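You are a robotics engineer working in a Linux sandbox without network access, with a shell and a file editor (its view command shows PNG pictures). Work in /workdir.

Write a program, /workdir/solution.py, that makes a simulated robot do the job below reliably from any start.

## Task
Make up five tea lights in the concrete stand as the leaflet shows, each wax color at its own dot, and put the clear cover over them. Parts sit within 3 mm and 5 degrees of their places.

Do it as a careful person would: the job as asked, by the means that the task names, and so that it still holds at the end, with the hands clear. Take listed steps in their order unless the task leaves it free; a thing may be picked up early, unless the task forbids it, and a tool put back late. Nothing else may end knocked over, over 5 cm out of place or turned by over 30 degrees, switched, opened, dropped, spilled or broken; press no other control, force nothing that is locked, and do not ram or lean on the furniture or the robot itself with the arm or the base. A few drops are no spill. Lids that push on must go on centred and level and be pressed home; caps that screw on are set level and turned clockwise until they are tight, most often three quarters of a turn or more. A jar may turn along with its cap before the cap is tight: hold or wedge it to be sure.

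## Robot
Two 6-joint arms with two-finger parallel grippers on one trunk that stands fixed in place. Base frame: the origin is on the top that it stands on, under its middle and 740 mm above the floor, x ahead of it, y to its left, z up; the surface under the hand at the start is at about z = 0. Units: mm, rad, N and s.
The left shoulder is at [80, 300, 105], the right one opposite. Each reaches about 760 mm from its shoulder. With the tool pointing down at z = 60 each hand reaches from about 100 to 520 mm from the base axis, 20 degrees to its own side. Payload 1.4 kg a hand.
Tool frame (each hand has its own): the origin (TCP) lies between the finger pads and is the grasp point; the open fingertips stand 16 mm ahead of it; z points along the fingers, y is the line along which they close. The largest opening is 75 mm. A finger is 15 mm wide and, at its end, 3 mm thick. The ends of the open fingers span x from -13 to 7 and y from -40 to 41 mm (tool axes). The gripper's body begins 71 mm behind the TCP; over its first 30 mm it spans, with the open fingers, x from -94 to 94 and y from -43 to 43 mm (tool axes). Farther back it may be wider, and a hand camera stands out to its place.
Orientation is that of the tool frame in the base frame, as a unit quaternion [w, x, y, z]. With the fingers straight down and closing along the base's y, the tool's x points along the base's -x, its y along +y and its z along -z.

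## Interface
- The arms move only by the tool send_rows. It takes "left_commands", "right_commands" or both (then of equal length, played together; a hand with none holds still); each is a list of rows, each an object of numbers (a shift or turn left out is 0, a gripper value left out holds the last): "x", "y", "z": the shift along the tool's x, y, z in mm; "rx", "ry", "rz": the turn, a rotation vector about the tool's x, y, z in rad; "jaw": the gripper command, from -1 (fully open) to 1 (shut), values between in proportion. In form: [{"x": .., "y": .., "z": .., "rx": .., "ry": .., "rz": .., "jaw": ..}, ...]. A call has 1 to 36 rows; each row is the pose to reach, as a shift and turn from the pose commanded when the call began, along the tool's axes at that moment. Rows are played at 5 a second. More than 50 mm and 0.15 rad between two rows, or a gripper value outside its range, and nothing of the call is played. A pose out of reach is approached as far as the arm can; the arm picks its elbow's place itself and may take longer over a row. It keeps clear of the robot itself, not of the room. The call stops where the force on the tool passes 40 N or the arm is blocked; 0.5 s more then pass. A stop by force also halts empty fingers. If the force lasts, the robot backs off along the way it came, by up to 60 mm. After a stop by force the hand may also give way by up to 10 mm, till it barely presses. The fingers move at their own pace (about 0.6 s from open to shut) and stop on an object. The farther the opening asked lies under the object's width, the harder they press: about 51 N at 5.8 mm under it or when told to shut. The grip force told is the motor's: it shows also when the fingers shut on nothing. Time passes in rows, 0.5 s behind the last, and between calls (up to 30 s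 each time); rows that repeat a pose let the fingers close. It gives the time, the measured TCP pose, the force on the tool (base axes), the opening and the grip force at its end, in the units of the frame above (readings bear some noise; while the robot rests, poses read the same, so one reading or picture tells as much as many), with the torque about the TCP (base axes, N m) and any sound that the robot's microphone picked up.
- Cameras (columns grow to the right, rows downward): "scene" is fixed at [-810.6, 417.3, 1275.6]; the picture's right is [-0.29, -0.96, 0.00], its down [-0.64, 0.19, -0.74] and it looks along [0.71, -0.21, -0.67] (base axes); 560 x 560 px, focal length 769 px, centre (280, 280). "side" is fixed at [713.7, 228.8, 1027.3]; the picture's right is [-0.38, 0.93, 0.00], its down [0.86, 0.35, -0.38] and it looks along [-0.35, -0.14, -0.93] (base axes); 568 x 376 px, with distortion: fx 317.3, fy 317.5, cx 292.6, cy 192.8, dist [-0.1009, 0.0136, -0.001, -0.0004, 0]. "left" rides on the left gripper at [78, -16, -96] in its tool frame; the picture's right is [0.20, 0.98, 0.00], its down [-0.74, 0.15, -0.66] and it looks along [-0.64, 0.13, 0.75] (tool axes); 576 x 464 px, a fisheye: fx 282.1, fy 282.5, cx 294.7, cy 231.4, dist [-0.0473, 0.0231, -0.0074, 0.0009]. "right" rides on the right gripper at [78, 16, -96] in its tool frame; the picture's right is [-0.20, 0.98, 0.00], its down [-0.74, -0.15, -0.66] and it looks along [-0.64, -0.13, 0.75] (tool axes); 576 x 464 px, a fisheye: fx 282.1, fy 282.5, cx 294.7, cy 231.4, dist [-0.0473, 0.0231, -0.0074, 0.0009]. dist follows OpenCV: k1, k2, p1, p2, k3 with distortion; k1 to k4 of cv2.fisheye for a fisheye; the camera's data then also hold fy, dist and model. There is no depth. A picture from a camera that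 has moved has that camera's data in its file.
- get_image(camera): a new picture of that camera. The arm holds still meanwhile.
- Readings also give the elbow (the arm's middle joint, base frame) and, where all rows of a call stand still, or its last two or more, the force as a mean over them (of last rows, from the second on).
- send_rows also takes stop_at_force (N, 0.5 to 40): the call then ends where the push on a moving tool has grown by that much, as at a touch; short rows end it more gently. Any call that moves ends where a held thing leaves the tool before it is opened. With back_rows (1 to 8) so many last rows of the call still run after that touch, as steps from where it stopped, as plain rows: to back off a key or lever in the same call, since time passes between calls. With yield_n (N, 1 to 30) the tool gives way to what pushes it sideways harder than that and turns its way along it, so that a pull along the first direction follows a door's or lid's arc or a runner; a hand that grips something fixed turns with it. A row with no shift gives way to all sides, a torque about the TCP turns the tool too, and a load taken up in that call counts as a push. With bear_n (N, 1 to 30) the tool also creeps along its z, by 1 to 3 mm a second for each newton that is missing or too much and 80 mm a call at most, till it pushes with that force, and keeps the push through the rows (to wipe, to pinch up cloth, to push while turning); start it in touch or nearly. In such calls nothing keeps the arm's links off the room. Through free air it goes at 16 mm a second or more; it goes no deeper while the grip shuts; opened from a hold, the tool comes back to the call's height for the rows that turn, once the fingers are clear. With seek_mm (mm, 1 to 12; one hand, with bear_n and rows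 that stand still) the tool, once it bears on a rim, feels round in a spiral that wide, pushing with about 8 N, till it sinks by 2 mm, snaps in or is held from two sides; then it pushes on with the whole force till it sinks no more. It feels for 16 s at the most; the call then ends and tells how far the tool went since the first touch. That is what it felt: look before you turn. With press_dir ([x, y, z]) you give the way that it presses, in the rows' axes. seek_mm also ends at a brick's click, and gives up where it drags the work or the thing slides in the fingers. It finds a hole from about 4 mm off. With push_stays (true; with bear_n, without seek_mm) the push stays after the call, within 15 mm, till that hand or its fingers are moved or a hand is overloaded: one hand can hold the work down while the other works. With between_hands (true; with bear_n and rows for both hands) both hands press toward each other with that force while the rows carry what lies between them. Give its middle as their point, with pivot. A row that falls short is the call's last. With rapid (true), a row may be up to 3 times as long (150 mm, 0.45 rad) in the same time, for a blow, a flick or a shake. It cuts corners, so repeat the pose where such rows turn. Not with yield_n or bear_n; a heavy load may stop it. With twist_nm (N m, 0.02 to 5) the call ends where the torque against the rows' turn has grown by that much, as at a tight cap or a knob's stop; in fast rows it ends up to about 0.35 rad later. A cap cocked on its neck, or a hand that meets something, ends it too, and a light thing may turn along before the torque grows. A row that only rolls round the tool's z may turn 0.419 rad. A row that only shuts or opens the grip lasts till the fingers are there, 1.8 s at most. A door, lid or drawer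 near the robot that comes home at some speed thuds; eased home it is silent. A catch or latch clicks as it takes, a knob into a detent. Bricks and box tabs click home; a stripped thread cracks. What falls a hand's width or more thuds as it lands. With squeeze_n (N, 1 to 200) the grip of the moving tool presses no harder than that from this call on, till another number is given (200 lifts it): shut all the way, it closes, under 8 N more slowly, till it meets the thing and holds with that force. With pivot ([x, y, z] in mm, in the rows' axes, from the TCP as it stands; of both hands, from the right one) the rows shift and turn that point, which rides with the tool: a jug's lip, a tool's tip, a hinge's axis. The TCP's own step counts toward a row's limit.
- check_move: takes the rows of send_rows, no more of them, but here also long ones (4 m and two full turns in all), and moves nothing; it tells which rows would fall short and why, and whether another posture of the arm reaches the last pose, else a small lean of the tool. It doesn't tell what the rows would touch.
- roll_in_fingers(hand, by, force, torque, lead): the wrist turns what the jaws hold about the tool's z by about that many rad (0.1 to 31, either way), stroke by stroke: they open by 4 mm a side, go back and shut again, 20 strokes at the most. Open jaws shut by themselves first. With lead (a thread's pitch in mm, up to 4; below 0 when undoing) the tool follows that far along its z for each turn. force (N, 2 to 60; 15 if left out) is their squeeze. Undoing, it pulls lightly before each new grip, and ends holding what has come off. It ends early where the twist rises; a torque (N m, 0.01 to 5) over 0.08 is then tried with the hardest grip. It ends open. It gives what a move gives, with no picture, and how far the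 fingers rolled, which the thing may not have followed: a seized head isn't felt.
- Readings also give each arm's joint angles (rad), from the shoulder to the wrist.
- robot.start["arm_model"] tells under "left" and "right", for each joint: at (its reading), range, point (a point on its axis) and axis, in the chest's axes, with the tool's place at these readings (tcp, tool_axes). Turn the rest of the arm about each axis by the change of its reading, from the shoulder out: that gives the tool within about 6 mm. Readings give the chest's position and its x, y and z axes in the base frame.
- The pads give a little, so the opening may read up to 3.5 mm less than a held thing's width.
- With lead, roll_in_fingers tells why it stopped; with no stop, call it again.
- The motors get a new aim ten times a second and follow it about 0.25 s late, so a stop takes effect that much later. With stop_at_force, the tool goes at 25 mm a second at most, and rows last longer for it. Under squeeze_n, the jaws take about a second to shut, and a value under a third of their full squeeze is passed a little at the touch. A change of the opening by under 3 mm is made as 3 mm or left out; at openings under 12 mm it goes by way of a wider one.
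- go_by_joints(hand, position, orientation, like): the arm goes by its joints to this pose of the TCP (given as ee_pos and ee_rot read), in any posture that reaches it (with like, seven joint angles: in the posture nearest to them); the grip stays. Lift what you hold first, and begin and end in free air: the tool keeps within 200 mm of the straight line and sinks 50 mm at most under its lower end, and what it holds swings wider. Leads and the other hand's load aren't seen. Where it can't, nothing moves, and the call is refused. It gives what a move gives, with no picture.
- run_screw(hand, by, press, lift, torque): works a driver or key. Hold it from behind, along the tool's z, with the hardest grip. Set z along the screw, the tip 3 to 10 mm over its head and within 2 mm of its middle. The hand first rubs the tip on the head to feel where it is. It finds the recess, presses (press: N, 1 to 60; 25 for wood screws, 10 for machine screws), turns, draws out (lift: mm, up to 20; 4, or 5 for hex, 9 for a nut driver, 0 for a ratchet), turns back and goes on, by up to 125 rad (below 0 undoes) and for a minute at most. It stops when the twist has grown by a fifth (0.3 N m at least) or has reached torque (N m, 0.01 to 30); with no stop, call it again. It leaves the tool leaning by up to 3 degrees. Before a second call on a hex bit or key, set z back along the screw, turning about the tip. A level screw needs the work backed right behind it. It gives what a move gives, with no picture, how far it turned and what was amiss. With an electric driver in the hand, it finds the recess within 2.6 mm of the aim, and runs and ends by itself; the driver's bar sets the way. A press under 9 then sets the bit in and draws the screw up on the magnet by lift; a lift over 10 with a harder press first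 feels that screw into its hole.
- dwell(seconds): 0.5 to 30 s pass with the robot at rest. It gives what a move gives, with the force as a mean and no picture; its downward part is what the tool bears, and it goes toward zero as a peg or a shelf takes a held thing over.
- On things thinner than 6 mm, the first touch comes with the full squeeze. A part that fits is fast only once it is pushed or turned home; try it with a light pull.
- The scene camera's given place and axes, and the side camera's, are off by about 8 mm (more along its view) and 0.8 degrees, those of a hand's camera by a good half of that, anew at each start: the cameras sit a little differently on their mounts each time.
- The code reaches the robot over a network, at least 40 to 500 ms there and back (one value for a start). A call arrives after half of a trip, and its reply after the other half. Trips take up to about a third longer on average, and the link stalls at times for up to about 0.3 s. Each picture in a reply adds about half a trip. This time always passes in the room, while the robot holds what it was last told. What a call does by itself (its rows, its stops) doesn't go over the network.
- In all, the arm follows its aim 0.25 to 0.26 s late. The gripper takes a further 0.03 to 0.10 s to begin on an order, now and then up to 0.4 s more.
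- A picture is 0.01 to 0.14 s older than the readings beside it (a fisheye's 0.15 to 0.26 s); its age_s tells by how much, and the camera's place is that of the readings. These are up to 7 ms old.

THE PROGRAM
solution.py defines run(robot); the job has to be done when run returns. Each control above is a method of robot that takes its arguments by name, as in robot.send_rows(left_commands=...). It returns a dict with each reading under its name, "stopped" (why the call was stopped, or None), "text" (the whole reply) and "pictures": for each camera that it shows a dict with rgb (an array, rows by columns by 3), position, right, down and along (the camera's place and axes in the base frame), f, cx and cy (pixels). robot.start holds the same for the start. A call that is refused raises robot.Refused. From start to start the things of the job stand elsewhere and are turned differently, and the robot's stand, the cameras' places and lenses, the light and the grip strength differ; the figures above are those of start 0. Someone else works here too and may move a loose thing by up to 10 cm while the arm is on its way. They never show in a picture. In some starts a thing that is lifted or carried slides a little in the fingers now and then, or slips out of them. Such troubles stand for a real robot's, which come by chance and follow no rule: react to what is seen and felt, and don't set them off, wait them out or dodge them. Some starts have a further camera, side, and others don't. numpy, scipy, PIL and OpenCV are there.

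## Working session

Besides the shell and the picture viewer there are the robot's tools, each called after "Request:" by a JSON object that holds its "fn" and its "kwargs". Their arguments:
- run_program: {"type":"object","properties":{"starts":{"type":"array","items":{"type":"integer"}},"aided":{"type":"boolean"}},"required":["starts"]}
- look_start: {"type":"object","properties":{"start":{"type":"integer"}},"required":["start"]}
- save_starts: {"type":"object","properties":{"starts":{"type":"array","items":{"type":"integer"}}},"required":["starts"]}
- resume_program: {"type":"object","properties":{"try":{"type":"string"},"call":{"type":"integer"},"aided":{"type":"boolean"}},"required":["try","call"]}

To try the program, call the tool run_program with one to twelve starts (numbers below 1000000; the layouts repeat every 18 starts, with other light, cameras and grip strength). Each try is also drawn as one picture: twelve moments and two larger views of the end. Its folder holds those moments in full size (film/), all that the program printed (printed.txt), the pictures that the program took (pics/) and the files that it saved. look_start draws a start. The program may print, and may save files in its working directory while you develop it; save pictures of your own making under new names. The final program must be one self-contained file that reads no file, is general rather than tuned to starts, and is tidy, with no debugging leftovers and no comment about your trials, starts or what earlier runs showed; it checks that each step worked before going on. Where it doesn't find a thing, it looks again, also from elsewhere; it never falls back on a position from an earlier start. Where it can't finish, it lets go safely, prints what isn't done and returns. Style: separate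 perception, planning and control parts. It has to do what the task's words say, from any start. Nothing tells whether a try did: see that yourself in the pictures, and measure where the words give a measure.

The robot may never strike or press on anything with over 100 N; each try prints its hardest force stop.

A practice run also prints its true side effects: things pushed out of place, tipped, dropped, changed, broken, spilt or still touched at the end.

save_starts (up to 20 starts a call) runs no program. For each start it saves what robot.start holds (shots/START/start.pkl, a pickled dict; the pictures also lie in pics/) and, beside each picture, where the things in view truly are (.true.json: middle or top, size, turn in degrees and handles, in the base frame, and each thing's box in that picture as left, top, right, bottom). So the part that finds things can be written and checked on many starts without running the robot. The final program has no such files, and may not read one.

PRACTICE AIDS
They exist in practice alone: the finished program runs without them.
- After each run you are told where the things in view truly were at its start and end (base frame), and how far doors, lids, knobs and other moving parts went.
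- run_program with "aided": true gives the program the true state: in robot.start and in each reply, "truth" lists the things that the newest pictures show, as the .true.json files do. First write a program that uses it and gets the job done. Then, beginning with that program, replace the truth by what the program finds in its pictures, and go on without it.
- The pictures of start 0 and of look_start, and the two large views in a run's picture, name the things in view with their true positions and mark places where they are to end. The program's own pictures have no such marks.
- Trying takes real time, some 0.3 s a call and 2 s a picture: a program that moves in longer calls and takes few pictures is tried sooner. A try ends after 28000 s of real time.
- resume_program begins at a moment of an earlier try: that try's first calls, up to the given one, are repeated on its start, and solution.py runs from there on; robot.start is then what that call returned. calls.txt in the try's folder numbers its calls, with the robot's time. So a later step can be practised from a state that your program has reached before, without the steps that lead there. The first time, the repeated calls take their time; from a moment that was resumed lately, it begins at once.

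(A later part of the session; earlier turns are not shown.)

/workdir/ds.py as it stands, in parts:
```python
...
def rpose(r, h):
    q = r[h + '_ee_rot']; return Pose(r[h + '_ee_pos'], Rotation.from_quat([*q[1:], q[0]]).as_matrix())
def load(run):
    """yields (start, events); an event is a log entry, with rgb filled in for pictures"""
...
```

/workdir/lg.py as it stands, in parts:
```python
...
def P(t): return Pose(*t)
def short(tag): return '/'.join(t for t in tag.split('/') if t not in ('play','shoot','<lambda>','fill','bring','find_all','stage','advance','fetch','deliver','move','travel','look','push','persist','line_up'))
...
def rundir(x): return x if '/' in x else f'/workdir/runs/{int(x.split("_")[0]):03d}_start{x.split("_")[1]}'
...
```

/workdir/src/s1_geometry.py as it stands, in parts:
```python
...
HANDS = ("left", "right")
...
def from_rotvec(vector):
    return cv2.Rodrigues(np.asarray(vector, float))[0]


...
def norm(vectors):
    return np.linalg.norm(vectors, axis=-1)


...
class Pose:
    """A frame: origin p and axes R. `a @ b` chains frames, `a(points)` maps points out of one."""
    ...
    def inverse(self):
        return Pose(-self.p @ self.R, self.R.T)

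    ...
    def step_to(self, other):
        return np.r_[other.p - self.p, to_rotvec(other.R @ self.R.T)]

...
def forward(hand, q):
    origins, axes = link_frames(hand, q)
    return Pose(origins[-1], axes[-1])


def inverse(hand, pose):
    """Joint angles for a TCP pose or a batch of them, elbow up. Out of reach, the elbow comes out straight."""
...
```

```bash
cd /workdir; cat tmp/tr.py; cat ds.py | head -60
```

```text
from lg import *
def track(run,a,b,kind='cup'):
    s,log=load(rundir(run))
    for e in log[a-1:b]:
        r=e['reply']; B=e.get('after')
        if e['name']=='send_rows':
            h='left' if 'left_commands' in e['args'] else 'right'; T=P(B['tool'][h]); tip=T([0,0,16.])
            print(e['no'],h[0],short(e['tag'])[-20:],'tip',tip.round(1),f"p{np.degrees(np.arccos(-T.R[2,2])):.0f} op {r[h+'_opening']}",'F',r[h+'_wrist_force'],r['stopped'] or '')
        elif 'truth' in r:
            t=near(r['truth'],kind,tip)
            if t: print(e['no'],'     ',t['centre'],t.get('size'),{k:v for k,v in t.items() if k not in('name','centre','size','box','handles')})
if __name__=='__main__': track(sys.argv[1],int(sys.argv[2]),int(sys.argv[3]),*sys.argv[4:])
"""dev: dataset loader for recorded runs"""
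import sys, pickle, glob, json, os
sys.path.insert(0, '/workdir/src')
import numpy as np, cv2
np.set_printoptions(precision=2, suppress=True, linewidth=190)
from scipy.spatial.transform import Rotation
from s1_geometry import *
def rpose(r, h):
    q = r[h + '_ee_rot']; return Pose(r[h + '_ee_pos'], Rotation.from_quat([*q[1:], q[0]]).as_matrix())
def load(run):
    """yields (start, events); an event is a log entry, with rgb filled in for pictures"""
    start, log = pickle.load(open(f'{run}/rec.pkl', 'rb'))
    files = sorted((f for f in glob.glob(f'{run}/pics/*.png') if int(os.path.basename(f).split('_')[0]) > 0), key=lambda f: int(os.path.basename(f).split('_')[0]))
    shots = [(c, p) for e in log for c, p in e['reply'].get('pictures', {}).items()]
    files = files[len(files) - len(shots):] if len(files) > len(shots) else files
    for i, e in enumerate(log): e['no'] = i + 1
    for (c, p), f in zip(shots, files):
        assert f.endswith(c + '.png'), (c, f); p['file'] = f
    return start, log
def rgb(p):
    if 'rgb' not in p: p['rgb'] = cv2.imread(p['file'])[..., ::-1].copy()
    return p
def kind_of(name):
    if 'tea light' not in name and 'wax blank' not in name and 'cover' not in name: return None
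    for k in ('stand', 'cover', 'cup', 'wick', 'wax'):
        if k in name: return k
def truths(start, log):
    out = {}
    for r in [start] + [e['reply'] for e in log]:
        for t in r.get('truth', []): out[(t['name'], tuple(t['centre']))] = t
    return list(out.values())
SURVEYS = sorted(glob.glob('/workdir/runs/010_start*'))
```

```bash
cd /workdir; cat > tmp/q1.py <<'E'
import sys; sys.path.insert(0,'/workdir')
from lg import *
s,log=load(rundir('21_90'))
for no in (410,412,413,414,416,473,475,476,477,479,480,481,483,485,486,487):
    e=log[no-1]; r=e['reply']; h='left' if 'left_commands' in e['args'] else 'right'
    rows=e['args'][h+'_commands']; L=rows[-1]
    print(no,h[0],'q',np.array(r[h+'_joint angles'] if h+'_joint angles' in r else r[h+'_joint_angles']).round(2),'pos',r[h+'_ee_pos'],'M',r[h+'_moment'],'t',r['clock'], e['text'][:100])
for no in (411,417,418,474,478,484):
    for t in log[no-1]['reply']['truth']:
        if 'stand' in t['name'] or 'cover' in t['name'] or 'leaflet' in t['name']: print(no,t['name'][:30],t['centre'],{k:v for k,v in t.items() if k not in('name','centre','size','box','handles')})
print(log[411]['after']['leaflet'])
E
python3 tmp/q1.py; python3 lg.py 21_90 -p 411 417 478 484
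```

```text
410 r q [ 0.23  1.13  0.    0.31  1.03  1.6  -0.01] pos [655.0, -167.8, 93.9] M [-0.02, -0.01, -0.01] t 791.5 
412 r q [ 0.55  0.56  0.    1.4   0.58  1.55 -0.08] pos [495.2, -34.9, 66.4] M [-0.06, 0.12, 0.0] t 794.7 
413 r q [ 0.55  0.56  0.    1.4   0.58  1.55 -0.08] pos [495.3, -34.8, 66.6] M [-0.06, 0.03, 0.01] t 795.7 
414 r q [ 0.55  0.56  0.    1.31  0.62  1.54 -0.08] pos [506.1, -27.0, 95.5] M [0.01, -0.02, -0.05] t 797.3 
416 r q [ 0.55  0.56  0.    1.35  0.57  1.54 -0.08] pos [505.1, -23.1, 85.2] M [-0.06, 0.04, 0.01] t 799.8 
473 l q [1.27 0.18 0.   1.83 1.35 1.52 0.01] pos [118.0, 87.6, 90.2] M [-0.02, 0.03, -0.05] t 913.0 
475 l q [0.46 1.05 0.   0.44 1.39 1.29 1.94] pos [525.0, -28.6, 106.3] M [-0.32, -0.61, -0.04] t 919.1 
476 l q [0.46 1.06 0.   0.43 1.39 1.29 1.94] pos [525.8, -28.4, 106.6] M [-0.33, -0.6, -0.06] t 920.1 
477 l q [0.46 1.05 0.   0.52 1.43 1.29 1.95] pos [505.4, -17.8, 76.4] M [-0.29, -0.55, -0.02] t 921.5 
479 l q [0.46 1.   0.   0.65 1.42 1.28 1.96] pos [491.0, -10.4, 68.7] M [-0.06, -0.06, -0.05] t 925.1 
480 l q [0.46 1.   0.   0.65 1.42 1.28 1.96] pos [490.9, -10.4, 68.7] M [-0.06, -0.05, -0.03] t 926.1 
481 l q [0.46 1.01 0.   0.52 1.43 1.29 1.95] pos [508.4, -18.8, 100.1] M [-0.32, -0.65, 0.05] t 928.0 
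483 l q [0.46 1.   0.   0.58 1.44 1.29 1.95] pos [495.2, -12.3, 82.7] M [-0.13, -0.33, 0.03] t 930.4 
485 l q [0.46 0.96 0.   0.72 1.44 1.29 1.94] pos [476.5, -2.6, 67.5] M [0.02, 0.01, -0.03] t 933.9 
486 l q [0.46 0.96 0.   0.72 1.44 1.29 1.94] pos [476.5, -2.6, 67.5] M [0.0, -0.05, 0.01] t 934.9 
487 l q [0.46 0.9  0.   0.72 1.44 1.28 1.94] pos [476.9, -2.5, 95.6] M [0.0, -0.02, 0.03] t 936.7 
411 concrete tea light stand [410.0, -26.0, 9.0] {'yaw': -175.0, 'tilt': 0, 'foot_top_z': [0.0, 18.0]}
417 concrete tea light stand [411.0, -23.0, 9.0] {'yaw': -173.0, 'tilt': 0, 'foot_top_z': [0.0, 18.0]}
418 concrete tea light stand [411.0, -23.0, 9.0] {'yaw': -173.0, 'tilt': 0, 'foot_top_z': [0.0, 18.0]}
474 concrete tea light stand [411.0, -23.0, 9.0] {'yaw': -173.0, 'tilt': 0, 'foot_top_z': [0.0, 18.0]}
474 clear dust cover [339.0, -129.0, 21.0] {'yaw': -178.0, 'tilt': 0, 'foot_top_z': [0.0, 42.0]}
474 leaflet [335.0, -360.0, 133.0] {'yaw': -178.0, 'tilt': 0, 'foot_top_z': [0.0, 265.0]}
478 concrete tea light stand [411.0, -23.0, 9.0] {'yaw': -173.0, 'tilt': 0, 'foot_top_z': [0.0, 18.0]}
484 concrete tea light stand [411.0, -23.0, 9.0] {'yaw': -173.0, 'tilt': 0, 'foot_top_z': [0.0, 18.0]}
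(array([ 336., -360.,    0.]), array([[-1.  ,  0.04,  0.  ],
       [-0.04, -1.  ,  0.  ],
       [ 0.  ,  0.  ,  1.  ]]))
```

View /workdir/tmp/m.png

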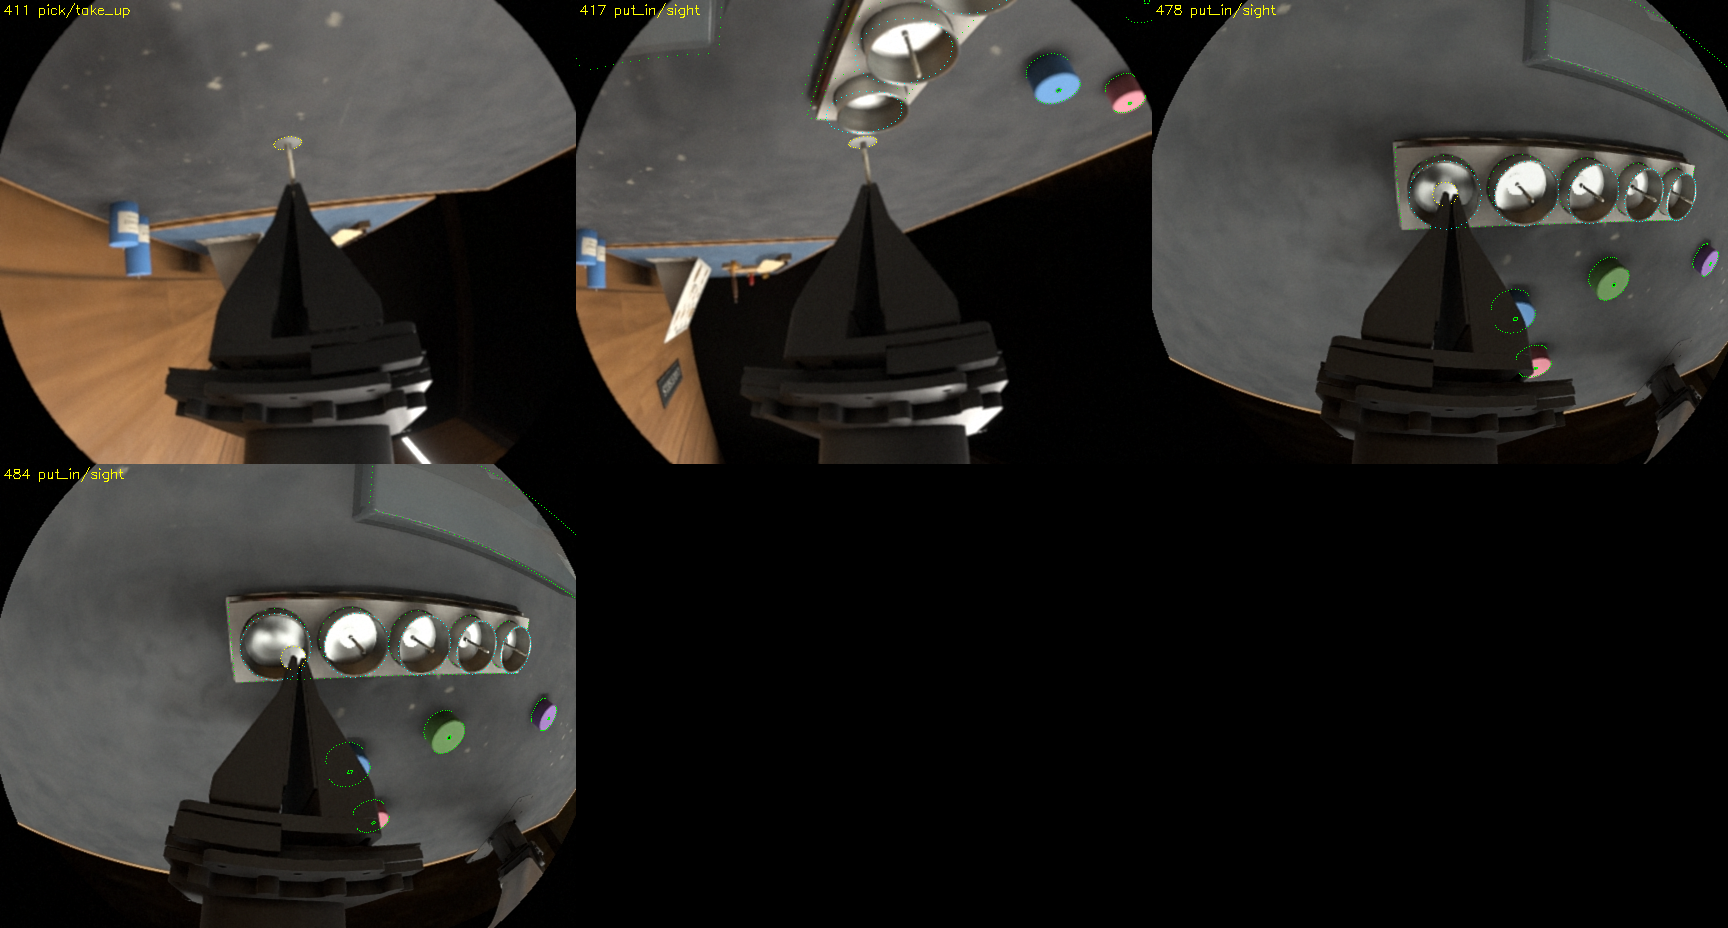

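```bash
cd /workdir; cat > tmp/q2.py <<'E'
import sys; sys.path.insert(0,'/workdir')
from lg import *
s,log=load(rundir('21_90'))
def rowpose(r): return Pose([r[k] for k in 'xyz'],from_rotvec([r[k] for k in('rx','ry','rz')]))
for h,a,b in (('right',408,416),('left',471,488)):
    aim=rpose(log[a-1]['reply'],h)
    for e in log[a:b]:
        if e['name']!='send_rows' or h+'_commands' not in e['args']: continue
        rows=e['args'][h+'_commands']
        if e['no'] in(412,475):
            for r in rows: print('     ',(aim@rowpose(r)).p.round(1),inverse(h,aim@rowpose(r)).round(2))
        aim=aim@rowpose(rows[-1]); rd=rpose(e['reply'],h)
        print(e['no'],'aim',aim.p.round(1),inverse(h,aim).round(2),'read',rd.p.round(1),inverse(h,rd).round(2))
E
python3 tmp/q2.py
```

```text
410 aim [ 653.4 -168.5   89.4] [ 0.23  1.14  0.3   1.04  0.03 -0.01] read [ 655.  -167.8   93.9] [ 0.23  1.14  0.29  1.04  0.03 -0.01]
      [ 639.  -145.7   94.7] [ 0.27  0.97  0.62  0.88  0.02 -0.02]
      [ 621.8 -124.5   94.8] [ 0.31  0.88  0.78  0.81  0.01 -0.03]
      [ 603.8 -104.6   94.8] [ 0.35  0.82  0.9   0.76  0.   -0.04]
      [585.1 -86.   94.9] [ 0.39  0.76  1.    0.72 -0.   -0.05]
      [565.8 -68.5  95. ] [ 0.43  0.7   1.09  0.68 -0.01 -0.06]
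      [546.  -52.4  95.1] [ 0.47  0.65  1.17  0.65 -0.02 -0.07]
      [525.7 -37.5  95.2] [ 0.51  0.6   1.25  0.63 -0.03 -0.07]
      [505.  -23.9  95.3] [ 0.55  0.56  1.32  0.61 -0.04 -0.08]
      [505.  -23.8  86. ] [ 0.55  0.56  1.35  0.57 -0.04 -0.08]
      [505.  -23.7  81. ] [ 0.55  0.56  1.37  0.55 -0.04 -0.08]
      [505.  -23.7  78.5] [ 0.55  0.57  1.37  0.54 -0.04 -0.08]
      [505.  -23.7  78.5] [ 0.55  0.57  1.37  0.54 -0.04 -0.08]
412 aim [505.  -23.7  78.5] [ 0.55  0.57  1.37  0.54 -0.04 -0.08] read [495.2 -34.9  66.4] [ 0.55  0.56  1.4   0.58 -0.02 -0.08]
413 aim [505.  -23.7  78.5] [ 0.55  0.57  1.37  0.54 -0.04 -0.08] read [495.3 -34.8  66.6] [ 0.55  0.56  1.4   0.58 -0.02 -0.08]
414 aim [504.7 -25.7 101.3] [ 0.55  0.55  1.3   0.63 -0.04 -0.08] read [506.1 -27.   95.5] [ 0.55  0.56  1.31  0.62 -0.03 -0.08]
415 aim [504.7 -25.7 101.3] [ 0.55  0.55  1.3   0.63 -0.04 -0.08] read [506.1 -27.   95.6] [ 0.55  0.56  1.31  0.62 -0.03 -0.08]
416 aim [503.6 -21.6  83.6] [ 0.55  0.56  1.37  0.55 -0.04 -0.08] read [505.1 -23.1  85.2] [ 0.55  0.56  1.35  0.57 -0.03 -0.08]
473 aim [118.1  88.3  91.5] [-1.26  0.17  1.83  1.35  0.05 -0.01] read [118.   87.6  90.2] [-1.27  0.18  1.83  1.35  0.05 -0.01]
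      [129.4  76.8  90. ] [-1.21  0.23  1.77  1.36  0.07 -0.08]
      [141.6  66.4  90.3] [-1.15  0.27  1.71  1.37  0.08 -0.15]
      [154.5  56.6  90.5] [-1.1   0.32  1.66  1.38  0.1  -0.22]
      [168.   47.3  90.8] [-1.05  0.36  1.6   1.39  0.12 -0.3 ]
      [182.2  38.7  91.1] [-1.    0.4   1.55  1.39  0.14 -0.37]
      [197.1  30.8  91.4] [-0.95  0.43  1.5   1.4   0.16 -0.45]
      [212.5  23.5  91.8] [-0.9   0.47  1.45  1.41  0.18 -0.54]
      [228.5  16.9  92.2] [-0.86  0.5   1.4   1.41  0.2  -0.62]
      [245.   11.1  92.6] [-0.81  0.53  1.35  1.41  0.22 -0.71]
      [262.   6.  93.] [-0.77  0.56  1.31  1.41  0.23 -0.8 ]
      [279.5   1.7  93.4] [-0.74  0.58  1.27  1.41  0.25 -0.89]
      [297.4  -1.8  93.9] [-0.7   0.6   1.24  1.4   0.26 -0.98]
      [315.7  -4.5  94.4] [-0.66  0.62  1.2   1.39  0.28 -1.08]
      [334.4  -6.3  94.9] [-0.63  0.64  1.17  1.38  0.29 -1.18]
      [353.4  -7.3  95.4] [-0.6   0.66  1.15  1.36  0.29 -1.28]
      [372.7  -7.3  95.9] [-0.57  0.67  1.12  1.35  0.3  -1.38]
      [392.3  -6.5  96.4] [-0.54  0.69  1.1   1.33  0.3  -1.49]
      [412.   -4.8  96.9] [-0.52  0.7   1.07  1.31  0.3  -1.6 ]
      [432.   -2.2  97.3] [-0.49  0.72  1.05  1.29  0.3  -1.71]
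      [452.1   1.4  97.8] [-0.47  0.73  1.02  1.27  0.29 -1.82]
      [472.4   5.9  98.2] [-0.45  0.75  0.99  1.25  0.28 -1.93]
      [489.5  -6.   93.9] [-0.46  0.87  0.79  1.33  0.28 -1.94]
      [499.1 -12.7  91.6] [-0.46  0.96  0.63  1.4   0.28 -1.94]
      [504.3 -16.3  90.3] [-0.46  1.03  0.51  1.45  0.28 -1.94]
      [506.9 -18.1  89.7] [-0.46  1.08  0.42  1.49  0.28 -1.94]
      [506.9 -18.1  89.7] [-0.46  1.08  0.42  1.49  0.28 -1.94]
475 aim [506.9 -18.1  89.7] [-0.46  1.08  0.42  1.49  0.28 -1.94] read [525.  -28.6 106.3] [-0.46  1.06  0.42  1.39  0.28 -1.94]
476 aim [506.9 -18.1  89.7] [-0.46  1.08  0.42  1.49  0.28 -1.94] read [525.8 -28.4 106.6] [-0.46  1.05  0.43  1.38  0.29 -1.94]
477 aim [487.1  -6.6  76.7] [-0.46  1.08  0.45  1.58  0.28 -1.95] read [505.4 -17.8  76.4] [-0.46  1.05  0.53  1.43  0.28 -1.95]
479 aim [483.3  -5.2  59.1] [-0.46  1.01  0.66  1.44  0.28 -1.95] read [491.  -10.4  68.7] [-0.46  1.    0.65  1.42  0.29 -1.96]
480 aim [483.3  -5.2  59.1] [-0.46  1.01  0.66  1.44  0.28 -1.95] read [490.9 -10.4  68.7] [-0.46  1.    0.65  1.42  0.29 -1.96]
481 aim [484.2  -6.6  91.4] [-0.46  1.    0.56  1.52  0.29 -1.95] read [508.4 -18.8 100.1] [-0.46  1.02  0.5   1.43  0.28 -1.95]
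482 aim [484.2  -6.6  91.4] [-0.46  1.    0.56  1.52  0.29 -1.95] read [508.4 -18.8 100.1] [-0.46  1.02  0.5   1.43  0.28 -1.95]
483 aim [480.9  -5.1  82.3] [-0.46  1.03  0.53  1.56  0.29 -1.94] read [495.2 -12.3  82.7] [-0.46  1.01  0.58  1.45  0.29 -1.95]
485 aim [476.3  -3.   64.8] [-0.46  0.96  0.72  1.43  0.29 -1.94] read [476.5  -2.6  67.5] [-0.46  0.96  0.72  1.43  0.29 -1.94]
486 aim [476.3  -3.   64.8] [-0.46  0.96  0.72  1.43  0.29 -1.94] read [476.5  -2.6  67.5] [-0.46  0.96  0.72  1.43  0.29 -1.94]
487 aim [476.1  -3.6  97.6] [-0.46  0.9   0.72  1.44  0.3  -1.94] read [476.9  -2.5  95.6] [-0.46  0.9   0.72  1.44  0.29 -1.94]
488 aim [119.2 -36.7  93.2] [-1.23  0.56  1.3   1.45  0.2  -0.59] read [120.  -37.   94.6] [-1.23  0.56  1.3   1.45  0.2  -0.59]
```

```bash
cd /workdir; cat > tmp/q3.py <<'E'
import sys; sys.path.insert(0,'/workdir')
from lg import *
s,log=load(rundir('21_90'))
for no in (386,411,417,418,):
    while 'truth' not in log[no-1]['reply']: no-=1
    for t in log[no-1]['reply']['truth']:
        if norm(np.array(t['centre'][:2])-[480,-20])<90: print(no,t['name'][:20],t['centre'],t['tilt'],t['yaw'])
B=log[411]['after']; print(P(B['cam']['right'])(P(B['load'][1]).p), B['tool']['left'][0])
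B=log[415]['after']; print(P(B['cam']['right'])(P(B['load'][1]).p))
E
python3 tmp/q3.py; sed -n '405,420p' runs/021_start90/calls.txt | cut -c1-250; ls runs/021_start90 runs/021_start90/film
```

```text
386 concrete tea light s [410.0, -26.0, 9.0] 0 -175.0
386 tea light cup [506.0, -18.0, 21.0] 0 88.0
386 tea light cup [458.0, -22.0, 21.0] 0 -139.0
386 tea light cup [410.0, -27.0, 21.0] 0 170.0
386 tea light wick [458.0, -22.0, 42.0] 0 34.0
386 tea light wick [411.0, -27.0, 28.0] 0 -49.0
411 concrete tea light s [410.0, -26.0, 9.0] 0 -175.0
411 tea light cup [506.0, -18.0, 21.0] 0 88.0
411 tea light cup [458.0, -22.0, 21.0] 0 -139.0
411 tea light cup [410.0, -27.0, 21.0] 0 170.0
411 tea light wick [459.0, -22.0, 28.0] 0 34.0
411 tea light wick [411.0, -27.0, 28.0] 0 -49.0
417 concrete tea light s [411.0, -23.0, 9.0] 0 -173.0
417 tea light cup [506.0, -11.0, 21.0] 0 81.0
417 tea light cup [458.0, -17.0, 21.0] 0 -137.0
417 tea light cup [411.0, -23.0, 21.0] 0 171.0
417 tea light wick [507.0, -20.0, 65.0] 4 114.0
417 tea light wick [459.0, -17.0, 28.0] 0 36.0
417 tea light wick [411.0, -23.0, 28.0] 0 -48.0
418 concrete tea light s [411.0, -23.0, 9.0] 0 -173.0
418 tea light cup [506.0, -11.0, 21.0] 0 81.0
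418 tea light cup [458.0, -17.0, 21.0] 0 -137.0
418 tea light cup [411.0, -23.0, 21.0] 0 171.0
418 tea light wick [507.0, -20.0, 65.0] 4 114.0
418 tea light wick [459.0, -17.0, 28.0] 0 36.0
418 tea light wick [411.0, -23.0, 28.0] 0 -48.0
[492.29 -30.63  30.12] [187.08 457.   169.48]
[503.75 -17.52  49.52]
405 782.5 s get_image
406 785.8 s send_rows
407 785.9 s get_image
408 789.0 s send_rows
409 789.1 s get_image
410 791.5 s send_rows
411 791.6 s get_image
412 794.7 s send_rows
413 795.7 s send_rows
414 797.3 s send_rows
415 798.3 s send_rows
416 799.8 s send_rows
417 799.9 s get_image
418 800.2 s get_image
419 801.4 s send_rows
420 806.0 s send_rows
runs/021_start90:
calls.txt
film
film.png
pics
printed.txt
rec.pkl
solution.py

runs/021_start90/film:
00_0s.png
01_45s.png
02_116s.png
03_178s.png
04_250s.png
05_390s.png
06_546s.png
07_841s.png
08_985s.png
09_1156s.png
10_1426s.png
11_1647s.png
```

```bash
cd /workdir
cat > tmp/q4.py <<'E'
import sys; sys.path.insert(0,'/workdir')
from lg import *
def rowpose(r): return Pose([r[k] for k in 'xyz'],from_rotvec([r[k] for k in('rx','ry','rz')]))
D=[];T=[]
for run in sorted(glob.glob('runs/02[01]_*')+glob.glob('runs/017_*')):
    if not os.path.exists(run+'/rec.pkl'): continue
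    s,log=load(run); aim={h:rpose(s,h) for h in HANDS}
    for e in log:
        if e['name']!='send_rows': continue
        h='left' if 'left_commands' in e['args'] else 'right'; rows=e['args'][h+'_commands']; rd=rpose(e['reply'],h)
        T.append((len(rows),e['dt']))
        if e['reply']['stopped']: aim[h]=rd; continue
        aim[h]=aim[h]@rowpose(rows[-1])
        D.append((run[5:],e['no'],h,inverse(h,aim[h]),inverse(h,rd),norm(aim[h].p-rd.p)))
T=np.array(T); print('dt',np.polyfit(T[:,0],T[:,1],1))
A=np.array([d[3] for d in D]);R=np.array([d[4] for d in D]); off=np.array([d[5] for d in D])
print(len(D),np.percentile(off,[50,90,99,99.9]))
last=None
for d in D:
    if d[5]>11 and (d[0]!=last or d[1]>lastno+12): print(d[0],d[1],d[2][0],'aim',d[3].round(2),'diff',(d[4]-d[3]).round(3)*100,round(d[5])); last,lastno=d[0],d[1]
for lo in np.arange(-2,2,.25):
    m=(R[:,5]>lo)&(R[:,5]<=lo+.25)
    if m.any(): k=np.flatnonzero(m)[R[m,3].argmax()]; print(lo,m.sum(),R[k].round(2),A[k,3].round(2))
E
python3 tmp/q4.py; cat exp/mini.py | head -40
```

```text
dt [0.13 1.02]
8233 [ 1.6   3.94 13.6  88.06]
017_start55 107 r aim [ 0.7   0.79  1.14  1.25  0.02 -1.41] diff [-0.  -2.  -0.7  0.4  0.8  0.1] 11
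017_start59 132 l aim [-0.08  1.05  0.44  1.1  -0.12 -0.22] diff [0.1 1.5 3.9 0.2 0.1 0. ] 22
017_start62 108 l aim [-0.81  0.36  1.65  0.7   0.03  0.05] diff [0.2 0.5 2.4 0.3 0.3 0. ] 12
017_start62 123 l aim [-0.41  1.07  0.58  0.85  0.01  0.03] diff [-0.3 -0.1 -3.5  1.6 -0.3  0.1] 12
017_start62 139 l aim [-2.04 -0.58  2.76  0.3   0.06  0.05] diff [ 0.3 -4.4 -6.   9.5 -0.6  0.1] 19
017_start62 152 l aim [ 2.2  -0.8   2.55  1.4  -0.36  0.46] diff [-422.4   10.8    5.5  -84.3   41.8  -39.2] 182
020_start74 617 l aim [-0.15  0.56  1.44  1.3   0.24 -0.86] diff [ 0.1 -2.4 -1.8  2.   0.7 -0.4] 13
020_start81 471 l aim [-0.28  0.51  1.5   1.07 -0.07 -1.  ] diff [ 0.5 -1.7 -2.   2.7 -2.   0.4] 12
020_start81 496 l aim [-0.26  0.49  1.45  1.14 -0.07 -0.98] diff [-0.3 -2.7 -2.   5.1  0.   0.5] 17
020_start81 550 r aim [0.97 0.87 0.8  0.73 0.14 0.19] diff [-0.   2.5 -1.1  2.4 -0.3 -0.2] 13
020_start81 589 r aim [0.96 0.83 1.   0.56 0.14 0.19] diff [ 0.1 -1.1 -1.8 -0.4 -0.1 -0. ] 14
020_start86 481 l aim [-0.19  0.3   1.81  1.02  0.03 -1.02] diff [ 0.5 -2.3 -1.8  2.2 -1.1  0.3] 11
021_start101 365 l aim [-0.4   1.15  0.42  0.77  0.    0.01] diff [ 0.3  0.3  4.1 -1.  -0.3 -0.1] 17
021_start107 373 r aim [ 1.47 -0.65  2.61  0.54 -0.27 -0.32] diff [  4.    6.3 -10.6  13.9  15.3  24.2] 13
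021_start107 387 r aim [ 1.42 -0.67  2.69  0.42 -0.45 -0.57] diff [ 5.7  2.7 -8.9 11.4 19.3 25.2] 13
021_start107 400 r aim [ 1.32 -0.31  2.41  0.81 -0.67 -1.4 ] diff [-1.4 -1.5 -3.4  2.9  7.1 26.6] 14
021_start107 415 r aim [ 1.42 -0.67  2.69  0.42 -0.45 -0.57] diff [ 5.   2.7 -9.1 12.  18.6 24.9] 14
021_start107 428 r aim [ 1.32 -0.31  2.41  0.81 -0.67 -1.4 ] diff [-1.8 -2.5 -3.5  3.6  7.7 26.3] 17
021_start107 441 r aim [ 1.18  0.07  1.81  1.26 -0.04 -0.62] diff [-8.4  3.3 -2.8 11.8  2.5 15.8] 32
021_start107 455 r aim [ 1.39  0.03  1.85  1.25 -0.02 -0.62] diff [-9.3  6.8 -6.  12.8 -0.  15.3] 26
021_start90 412 r aim [ 0.55  0.57  1.37  0.55 -0.03 -0.08] diff [-0.7 -0.4  2.7  3.5  0.8  0. ] 19
021_start90 475 l aim [-0.46  1.08  0.4   1.5   0.28 -1.94] diff [ -0.2  -2.5   2.  -11.2   0.2   0.3] 26
021_start90 527 l aim [-0.47  1.13  0.35  1.45  0.28 -1.95] diff [ 0.2 -1.   1.9 -9.1 -0.1  0.3] 18
021_start90 629 l aim [-0.61  0.73  1.17  0.66  0.03  0.01] diff [-0.2 -1.7 -1.1  1.4  0.4 -0.2] 11
021_start90 722 l aim [-0.56  0.93  0.63  1.52  0.14 -1.82] diff [-0.1 -1.   1.2 -5.6  0.1 -0.2] 11
021_start90 737 l aim [-0.55  0.89  0.72  1.52  0.14 -1.82] diff [-0.1  0.5 -1.3 -4.6 -0.1 -0.3] 13
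021_start90 750 l aim [-0.56  0.92  0.8   1.42  0.14 -1.82] diff [ 0.  -4.   2.2 -2.7  2.5  0.2] 16
021_start90 779 l aim [-0.56  0.98  0.56  1.56  0.14 -1.81] diff [ 0.2 -1.9  4.4 -9.7  0.4  0.4] 15
021_start90 792 l aim [-0.56  0.99  0.55  1.59  0.14 -1.82] diff [  0.1  -4.3   9.3 -12.5   0.4   0. ] 14
021_start90 805 l aim [-0.56  1.01  0.51  1.62  0.14 -1.81] diff [  0.1  -7.4  15.5 -15.8   0.7  -0.6] 12
021_start90 846 l aim [ 0.88 -0.2   1.76  1.41 -0.   -0.02] diff [ 4.3 -1.   5.7 -4.5  2.5  3.2] 14
021_start97 50 l aim [ 0.29  0.82  0.85  0.79  0.06 -1.09] diff [-0.2  1.3  0.5  1.1 -0.2  0.2] 11
-2.0 342 [-0.72  0.85  0.8   1.5   0.16 -1.98] 1.49
-1.75 295 [ 0.11  0.96  0.67  1.5   0.06 -1.74] 1.5
-1.5 331 [-0.55  0.85  0.83  1.5   0.02 -1.29] 1.5
-1.25 514 [-0.52  0.95  0.57  1.51 -0.12 -1.17] 1.49
-1.0 318 [-0.33  0.95  0.57  1.5  -0.11 -0.97] 1.48
-0.75 171 [-0.43  0.83  0.83  1.48  0.07 -0.64] 1.48
-0.5 418 [ 1.73 -0.04  1.97  1.48 -0.02 -0.41] 1.49
-0.25 1834 [ 0.46  0.7   1.01  1.48 -0.01 -0.01] 1.47
0.0 2044 [0.51 0.71 0.99 1.48 0.03 0.02] 1.49
0.25 571 [-1.25  0.7   1.02  1.47 -0.01  0.37] 1.47
0.5 253 [-0.96  0.79  0.89  1.49 -0.02  0.66] 1.49
0.75 359 [-0.58  0.86  0.73  1.5   0.02  0.82] 1.5
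1.0 398 [ 1.29 -0.09  2.01  1.5   0.05  1.08] 1.5
1.25 135 [ 0.94  0.73  0.95  1.49 -0.01  1.31] 1.49
1.5 104 [-1.1   0.94  0.67  1.49 -0.    1.74] 1.5
1.75 146 [-0.67  0.91  0.7   1.5  -0.04  1.92] 1.5
import pickle
class Mini:
    def __init__(s, robot, hand, off, sag):
        s.robot, s.hand, s.off, s.sag = robot, hand, np.radians(off), np.radians(sag)
        s.bias = np.zeros(6); s.r = robot.start; s.log = []; s.pics = []; s.truth = []
        s.aim = s.reading.shifted([0, 0, 10]); q = Rotation.from_matrix(s.aim.R).as_quat()
        s.r = robot.go_by_joints(hand=hand, position=s.aim.p.tolist(), orientation=[float(q[3]), *map(float, q[:3])])
    @property
    def reading(s):
        q = s.r[s.hand + '_ee_rot']; return Pose(s.r[s.hand + '_ee_pos'], Rotation.from_quat([*q[1:], q[0]]).as_matrix())
    def err(s, q): return s.off + np.r_[0, s.sag * gravity_torques(s.hand, q), 0]
    @property
    def tool(s):
        q = inverse(s.hand, s.reading); return forward(s.hand, q + s.err(q))
    def toread(s, T):
        q = inverse(s.hand, T); return forward(s.hand, q - s.err(q - s.err(q)))
    def play(s, aims, jaw=None, **k):
        for i in range(0, len(aims), 36):
            rows = []
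            for a in aims[i:i + 36]:
                d = s.aim.inverse() @ a; row = dict(zip(('x', 'y', 'z', 'rx', 'ry', 'rz'), map(float, np.r_[d.p, to_rotvec(d.R)])))
                if jaw is not None: row['jaw'] = jaw
                rows.append(row)
            s.r = s.robot.send_rows(**{s.hand + '_commands': rows}, **k); s.aim = a
            s.log.append((a.p, a.R, k, jaw, {n: v for n, v in s.r.items() if n.startswith(s.hand) or n in ('stopped', 'clock')}))
            if s.r['stopped']: s.aim = s.reading; break
        return s.r
    def go(s, T, step=30, opening=None, **k):
        a = s.toread(T).nudged(s.bias); d = s.aim.step_to(a); n = int(max(norm(d[:3]) / step, norm(d[3:]) / .12)) + 1
        return s.play([s.aim.nudged(d * (i + 1) / n) for i in range(n)] + [a], None if opening is None else 1 - opening / 37.5, **k)
    def settle(s, T, tol=.35, n=6):
        a = s.toread(T)
        for i in range(n):
            d = s.reading.step_to(a)
            if norm(d[:3]) < tol and norm(d[3:]) < .006: break
            s.play([s.aim.nudged(d * np.array([.8] * 3 + [.5] * 3))] * 2)
        s.bias = s.reading.step_to(s.aim)
        return i
    def rel(s, v, step=5, **k):
        n = int(norm(np.array(v, float)) / step) + 1
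```

```bash
cd /workdir; cat > tmp/q5.py <<'E'
import sys; sys.path.insert(0,'/workdir')
from lg import *
def rowpose(r): return Pose([r[k] for k in 'xyz'],from_rotvec([r[k] for k in('rx','ry','rz')]))
s,log=load(rundir('21_90')); aim={h:rpose(s,h) for h in HANDS}
for e in log:
    if e['name']!='send_rows': continue
    h='left' if 'left_commands' in e['args'] else 'right'; rows=e['args'][h+'_commands']; r=e['reply']; rd=rpose(r,h)
    if r['stopped']: aim[h]=rd; continue
    aim[h]=aim[h]@rowpose(rows[-1]); q=inverse(h,rd); a=inverse(h,aim[h])
    if h=='left' and a[3]>1.43 and 470<e['no']<760:
        J=np.array([rd.step_to(forward(h,q+1e-5*np.eye(6)[k]))/1e-5 for k in range(6)])
        tau=J@np.r_[np.array(r[h+'_wrist_force'])/1000,r[h+'_moment']]
        T=P(e['after']['tool'][h])
        print(e['no'],short(e['tag'])[-14:],a.round(2),((q-a)*100).round(0)[1:5],'tau',tau.round(1)[1:5],'true4 %.2f'%inverse(h,T)[3])
print(s['arm_model']['left'].keys() if isinstance(s['arm_model']['left'],dict) else '', [j['range'] for j in s['arm_model']['left']['joints']] if 'joints' in s['arm_model']['left'] else s['arm_model']['left'])
E
python3 tmp/q5.py | cut -c1-400
```

```text
475 put_in/go [-0.46  1.08  0.4   1.5   0.28 -1.94] [ -3.   2. -11.   0.] tau [ 1.2  1.4  1.3 -0. ] true4 1.53
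476 recover/grip [-0.46  1.08  0.4   1.5   0.28 -1.94] [ -3.   3. -12.   0.] tau [ 1.3  1.9  1.9 -0. ] true4 1.53
477 put_in/go [-0.46  1.08  0.44  1.59  0.28 -1.95] [ -3.   9. -16.  -0.] tau [-0.9 -2.5 -3.2 -0.2] true4 1.56
479 put_in/glide [-0.46  1.01  0.66  1.45  0.28 -1.95] [-1. -1. -3.  0.] tau [-0.   0.4  0.6 -0. ] true4 1.51
480 recover/grip [-0.46  1.01  0.66  1.45  0.28 -1.95] [-1. -1. -3.  0.] tau [ 0.4  0.8  0.8 -0. ] true4 1.51
481 cover/withdraw [-0.46  1.    0.55  1.53  0.29 -1.95] [ 2. -5. -9. -0.] tau [ 0.9  0.9  0.6 -0.1] true4 1.57
482 recover/grip [-0.46  1.    0.55  1.53  0.29 -1.95] [ 2. -5. -9. -0.] tau [ 0.6  0.7  0.4 -0. ] true4 1.57
483 put_in/go [-0.46  1.03  0.51  1.57  0.29 -1.94] [ -3.   7. -12.  -0.] tau [-1.2 -3.  -3.5 -0. ] true4 1.55
485 put_in/glide [-0.46  0.96  0.72  1.44  0.29 -1.94] [-0.  1. -1. -0.] tau [-0.   0.3  0.4  0. ] true4 1.51
486 recover/grip [-0.46  0.96  0.72  1.44  0.29 -1.94] [-0.  1. -1. -0.] tau [0.3 0.4 0.4 0. ] true4 1.51
487 cover/withdraw [-0.46  0.9   0.72  1.45  0.3  -1.94] [ 1.  0. -0. -1.] tau [ 0.1 -0.3 -0.4 -0.1] true4 1.52
488 wn/put_down/go [-1.23  0.56  1.29  1.46  0.2  -0.59] [-0.  1. -1.  0.] tau [ 0.2  0.8  0.6 -0.1] true4 1.49
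503 ke_up/withdraw [-1.52  0.57  1.25  1.48 -0.1   0.56] [ 1.  1. -1. -0.] tau [ 0.  -0.  -0.1 -0.1] true4 1.51
527 sees_seated/go [-0.47  1.13  0.35  1.45  0.28 -1.95] [-1.  2. -9. -0.] tau [0.1 0.7 1.1 0.1] true4 1.47
567 recover/grip [-0.43  0.83  0.82  1.48  0.07 -0.64] [-0.  0. -0. -0.] tau [ 0.8  1.3  1.1 -0. ] true4 1.55
586 ke_up/withdraw [-0.43  0.81  0.85  1.47  0.07 -0.63] [ 0. -1.  0. -0.] tau [-0.2  0.1  0.3 -0. ] true4 1.54
708 put_in/go [-0.56  0.91  0.68  1.45  0.14 -1.82] [-2.  3. -2.  0.] tau [ 0.6  1.   1.  -0. ] true4 1.50
710 put_in/glide [-0.56  0.94  0.64  1.47  0.14 -1.82] [-0.  1. -1.  0.] tau [ 0.7  1.1  1.  -0. ] true4 1.54
712 put_in/glide [-0.56  0.95  0.64  1.48  0.14 -1.82] [ 1. -1. -2.  0.] tau [ 0.5  0.3  0.1 -0.2] true4 1.54
714 put_in/glide [-0.56  0.94  0.64  1.49  0.14 -1.82] [-0.  0. -3. -0.] tau [-0.1 -0.5 -0.7 -0. ] true4 1.54
716 put_in/glide [-0.55  0.95  0.64  1.49  0.14 -1.82] [-0.  2. -3.  0.] tau [ 0.7  0.6  0.3 -0.1] true4 1.54
718 put_in/glide [-0.56  0.95  0.63  1.5   0.14 -1.82] [ 0.  0. -3.  0.] tau [0.7 0.9 0.7 0.1] true4 1.55
722 cover/withdraw [-0.56  0.93  0.63  1.52  0.14 -1.82] [-1.  1. -6.  0.] tau [1.  1.5 1.3 0. ] true4 1.54
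723 put_in/go [-0.56  0.92  0.66  1.48  0.14 -1.82] [ 0.  0. -2. -0.] tau [-0.5 -0.8 -0.9  0.1] true4 1.54
725 put_in/glide [-0.56  0.95  0.63  1.5   0.14 -1.82] [ 1. -1. -4.  0.] tau [ 0.8  0.8  0.5 -0. ] true4 1.54
727 put_in/glide [-0.56  0.95  0.64  1.52  0.14 -1.82] [ 1. -1. -5.  0.] tau [-0.1 -0.5 -0.8 -0.2] true4 1.54
729 put_in/glide [-0.56  0.94  0.64  1.52  0.14 -1.82] [ 0. -1. -6.  0.] tau [0.5 0.5 0.2 0. ] true4 1.54
731 put_in/glide [-0.56  0.94  0.64  1.53  0.14 -1.82] [-1.  0. -6. -0.] tau [ 0.2 -0.6 -1.1 -0.1] true4 1.54
733 put_in/glide [-0.56  0.95  0.64  1.53  0.14 -1.82] [-1.  1. -7.  0.] tau [ 0.6  0.7  0.4 -0.2] true4 1.54
737 cover/withdraw [-0.55  0.89  0.72  1.52  0.14 -1.82] [ 1. -1. -5. -0.] tau [-0.9 -2.4 -2.7  0.1] true4 1.54
738 put_in/go [-0.56  0.92  0.66  1.52  0.14 -1.82] [-0. -1. -6. -0.] tau [-1.2 -2.6 -2.9 -0.1] true4 1.54
740 put_in/glide [-0.56  0.95  0.64  1.54  0.14 -1.82] [-0. -0. -8. -0.] tau [ 0.6  0.6  0.3 -0.2] true4 1.54
742 put_in/glide [-0.56  0.95  0.64  1.55  0.14 -1.82] [-1.  3. -8. -0.] tau [ 2.   2.3  1.7 -0.2] true4 1.54
744 put_in/glide [-0.55  0.96  0.63  1.56  0.14 -1.82] [-2.  4. -9. -0.] tau [-0.7 -1.3 -1.5  0.2] true4 1.54
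746 put_in/glide [-0.55  0.96  0.62  1.56  0.14 -1.82] [-2.  5. -9.  1.] tau [ 1.1  1.1  0.6 -0.2] true4 1.55
748 put_in/glide [-0.55  0.96  0.61  1.56  0.14 -1.82] [ -4.   7. -10.   0.] tau [-0.1 -0.3 -0.6  0.1] true4 1.54
752 cover/withdraw [-0.56  0.94  0.68  1.51  0.14 -1.82] [-3.  4. -4.  1.] tau [ 0.5  0.8  0.7 -0.1] true4 1.54
754 wn/put_down/go [-1.46  0.73  1.05  1.44  0.02  0.42] [-1.  1. -1.  1.] tau [0.3 0.7 0.6 0.2] true4 1.46
dict_keys(['at', 'range', 'point', 'axis', 'slides', 'tcp', 'tool_axes']) {'at': [0.00663, 0.45239, 0.0, 1.31319, 1.39522, 1.56661, 0.00785], 'range': [[-2.58309, 3.01942], [-1.53589, 2.05949], [0.0, 0.0], [0.03491, 3.05433], [-1.53589, 1.53589], [0.03491, 3.10669], [-2.05949, 2.05949]], 'point': [[60.0, 300.0, -40.9], [80.0, 299.8, 0.0], [80.0, 299.8, 0.0], [195.4, 299.1, 237.5], [447.4, 297.4, 2
```

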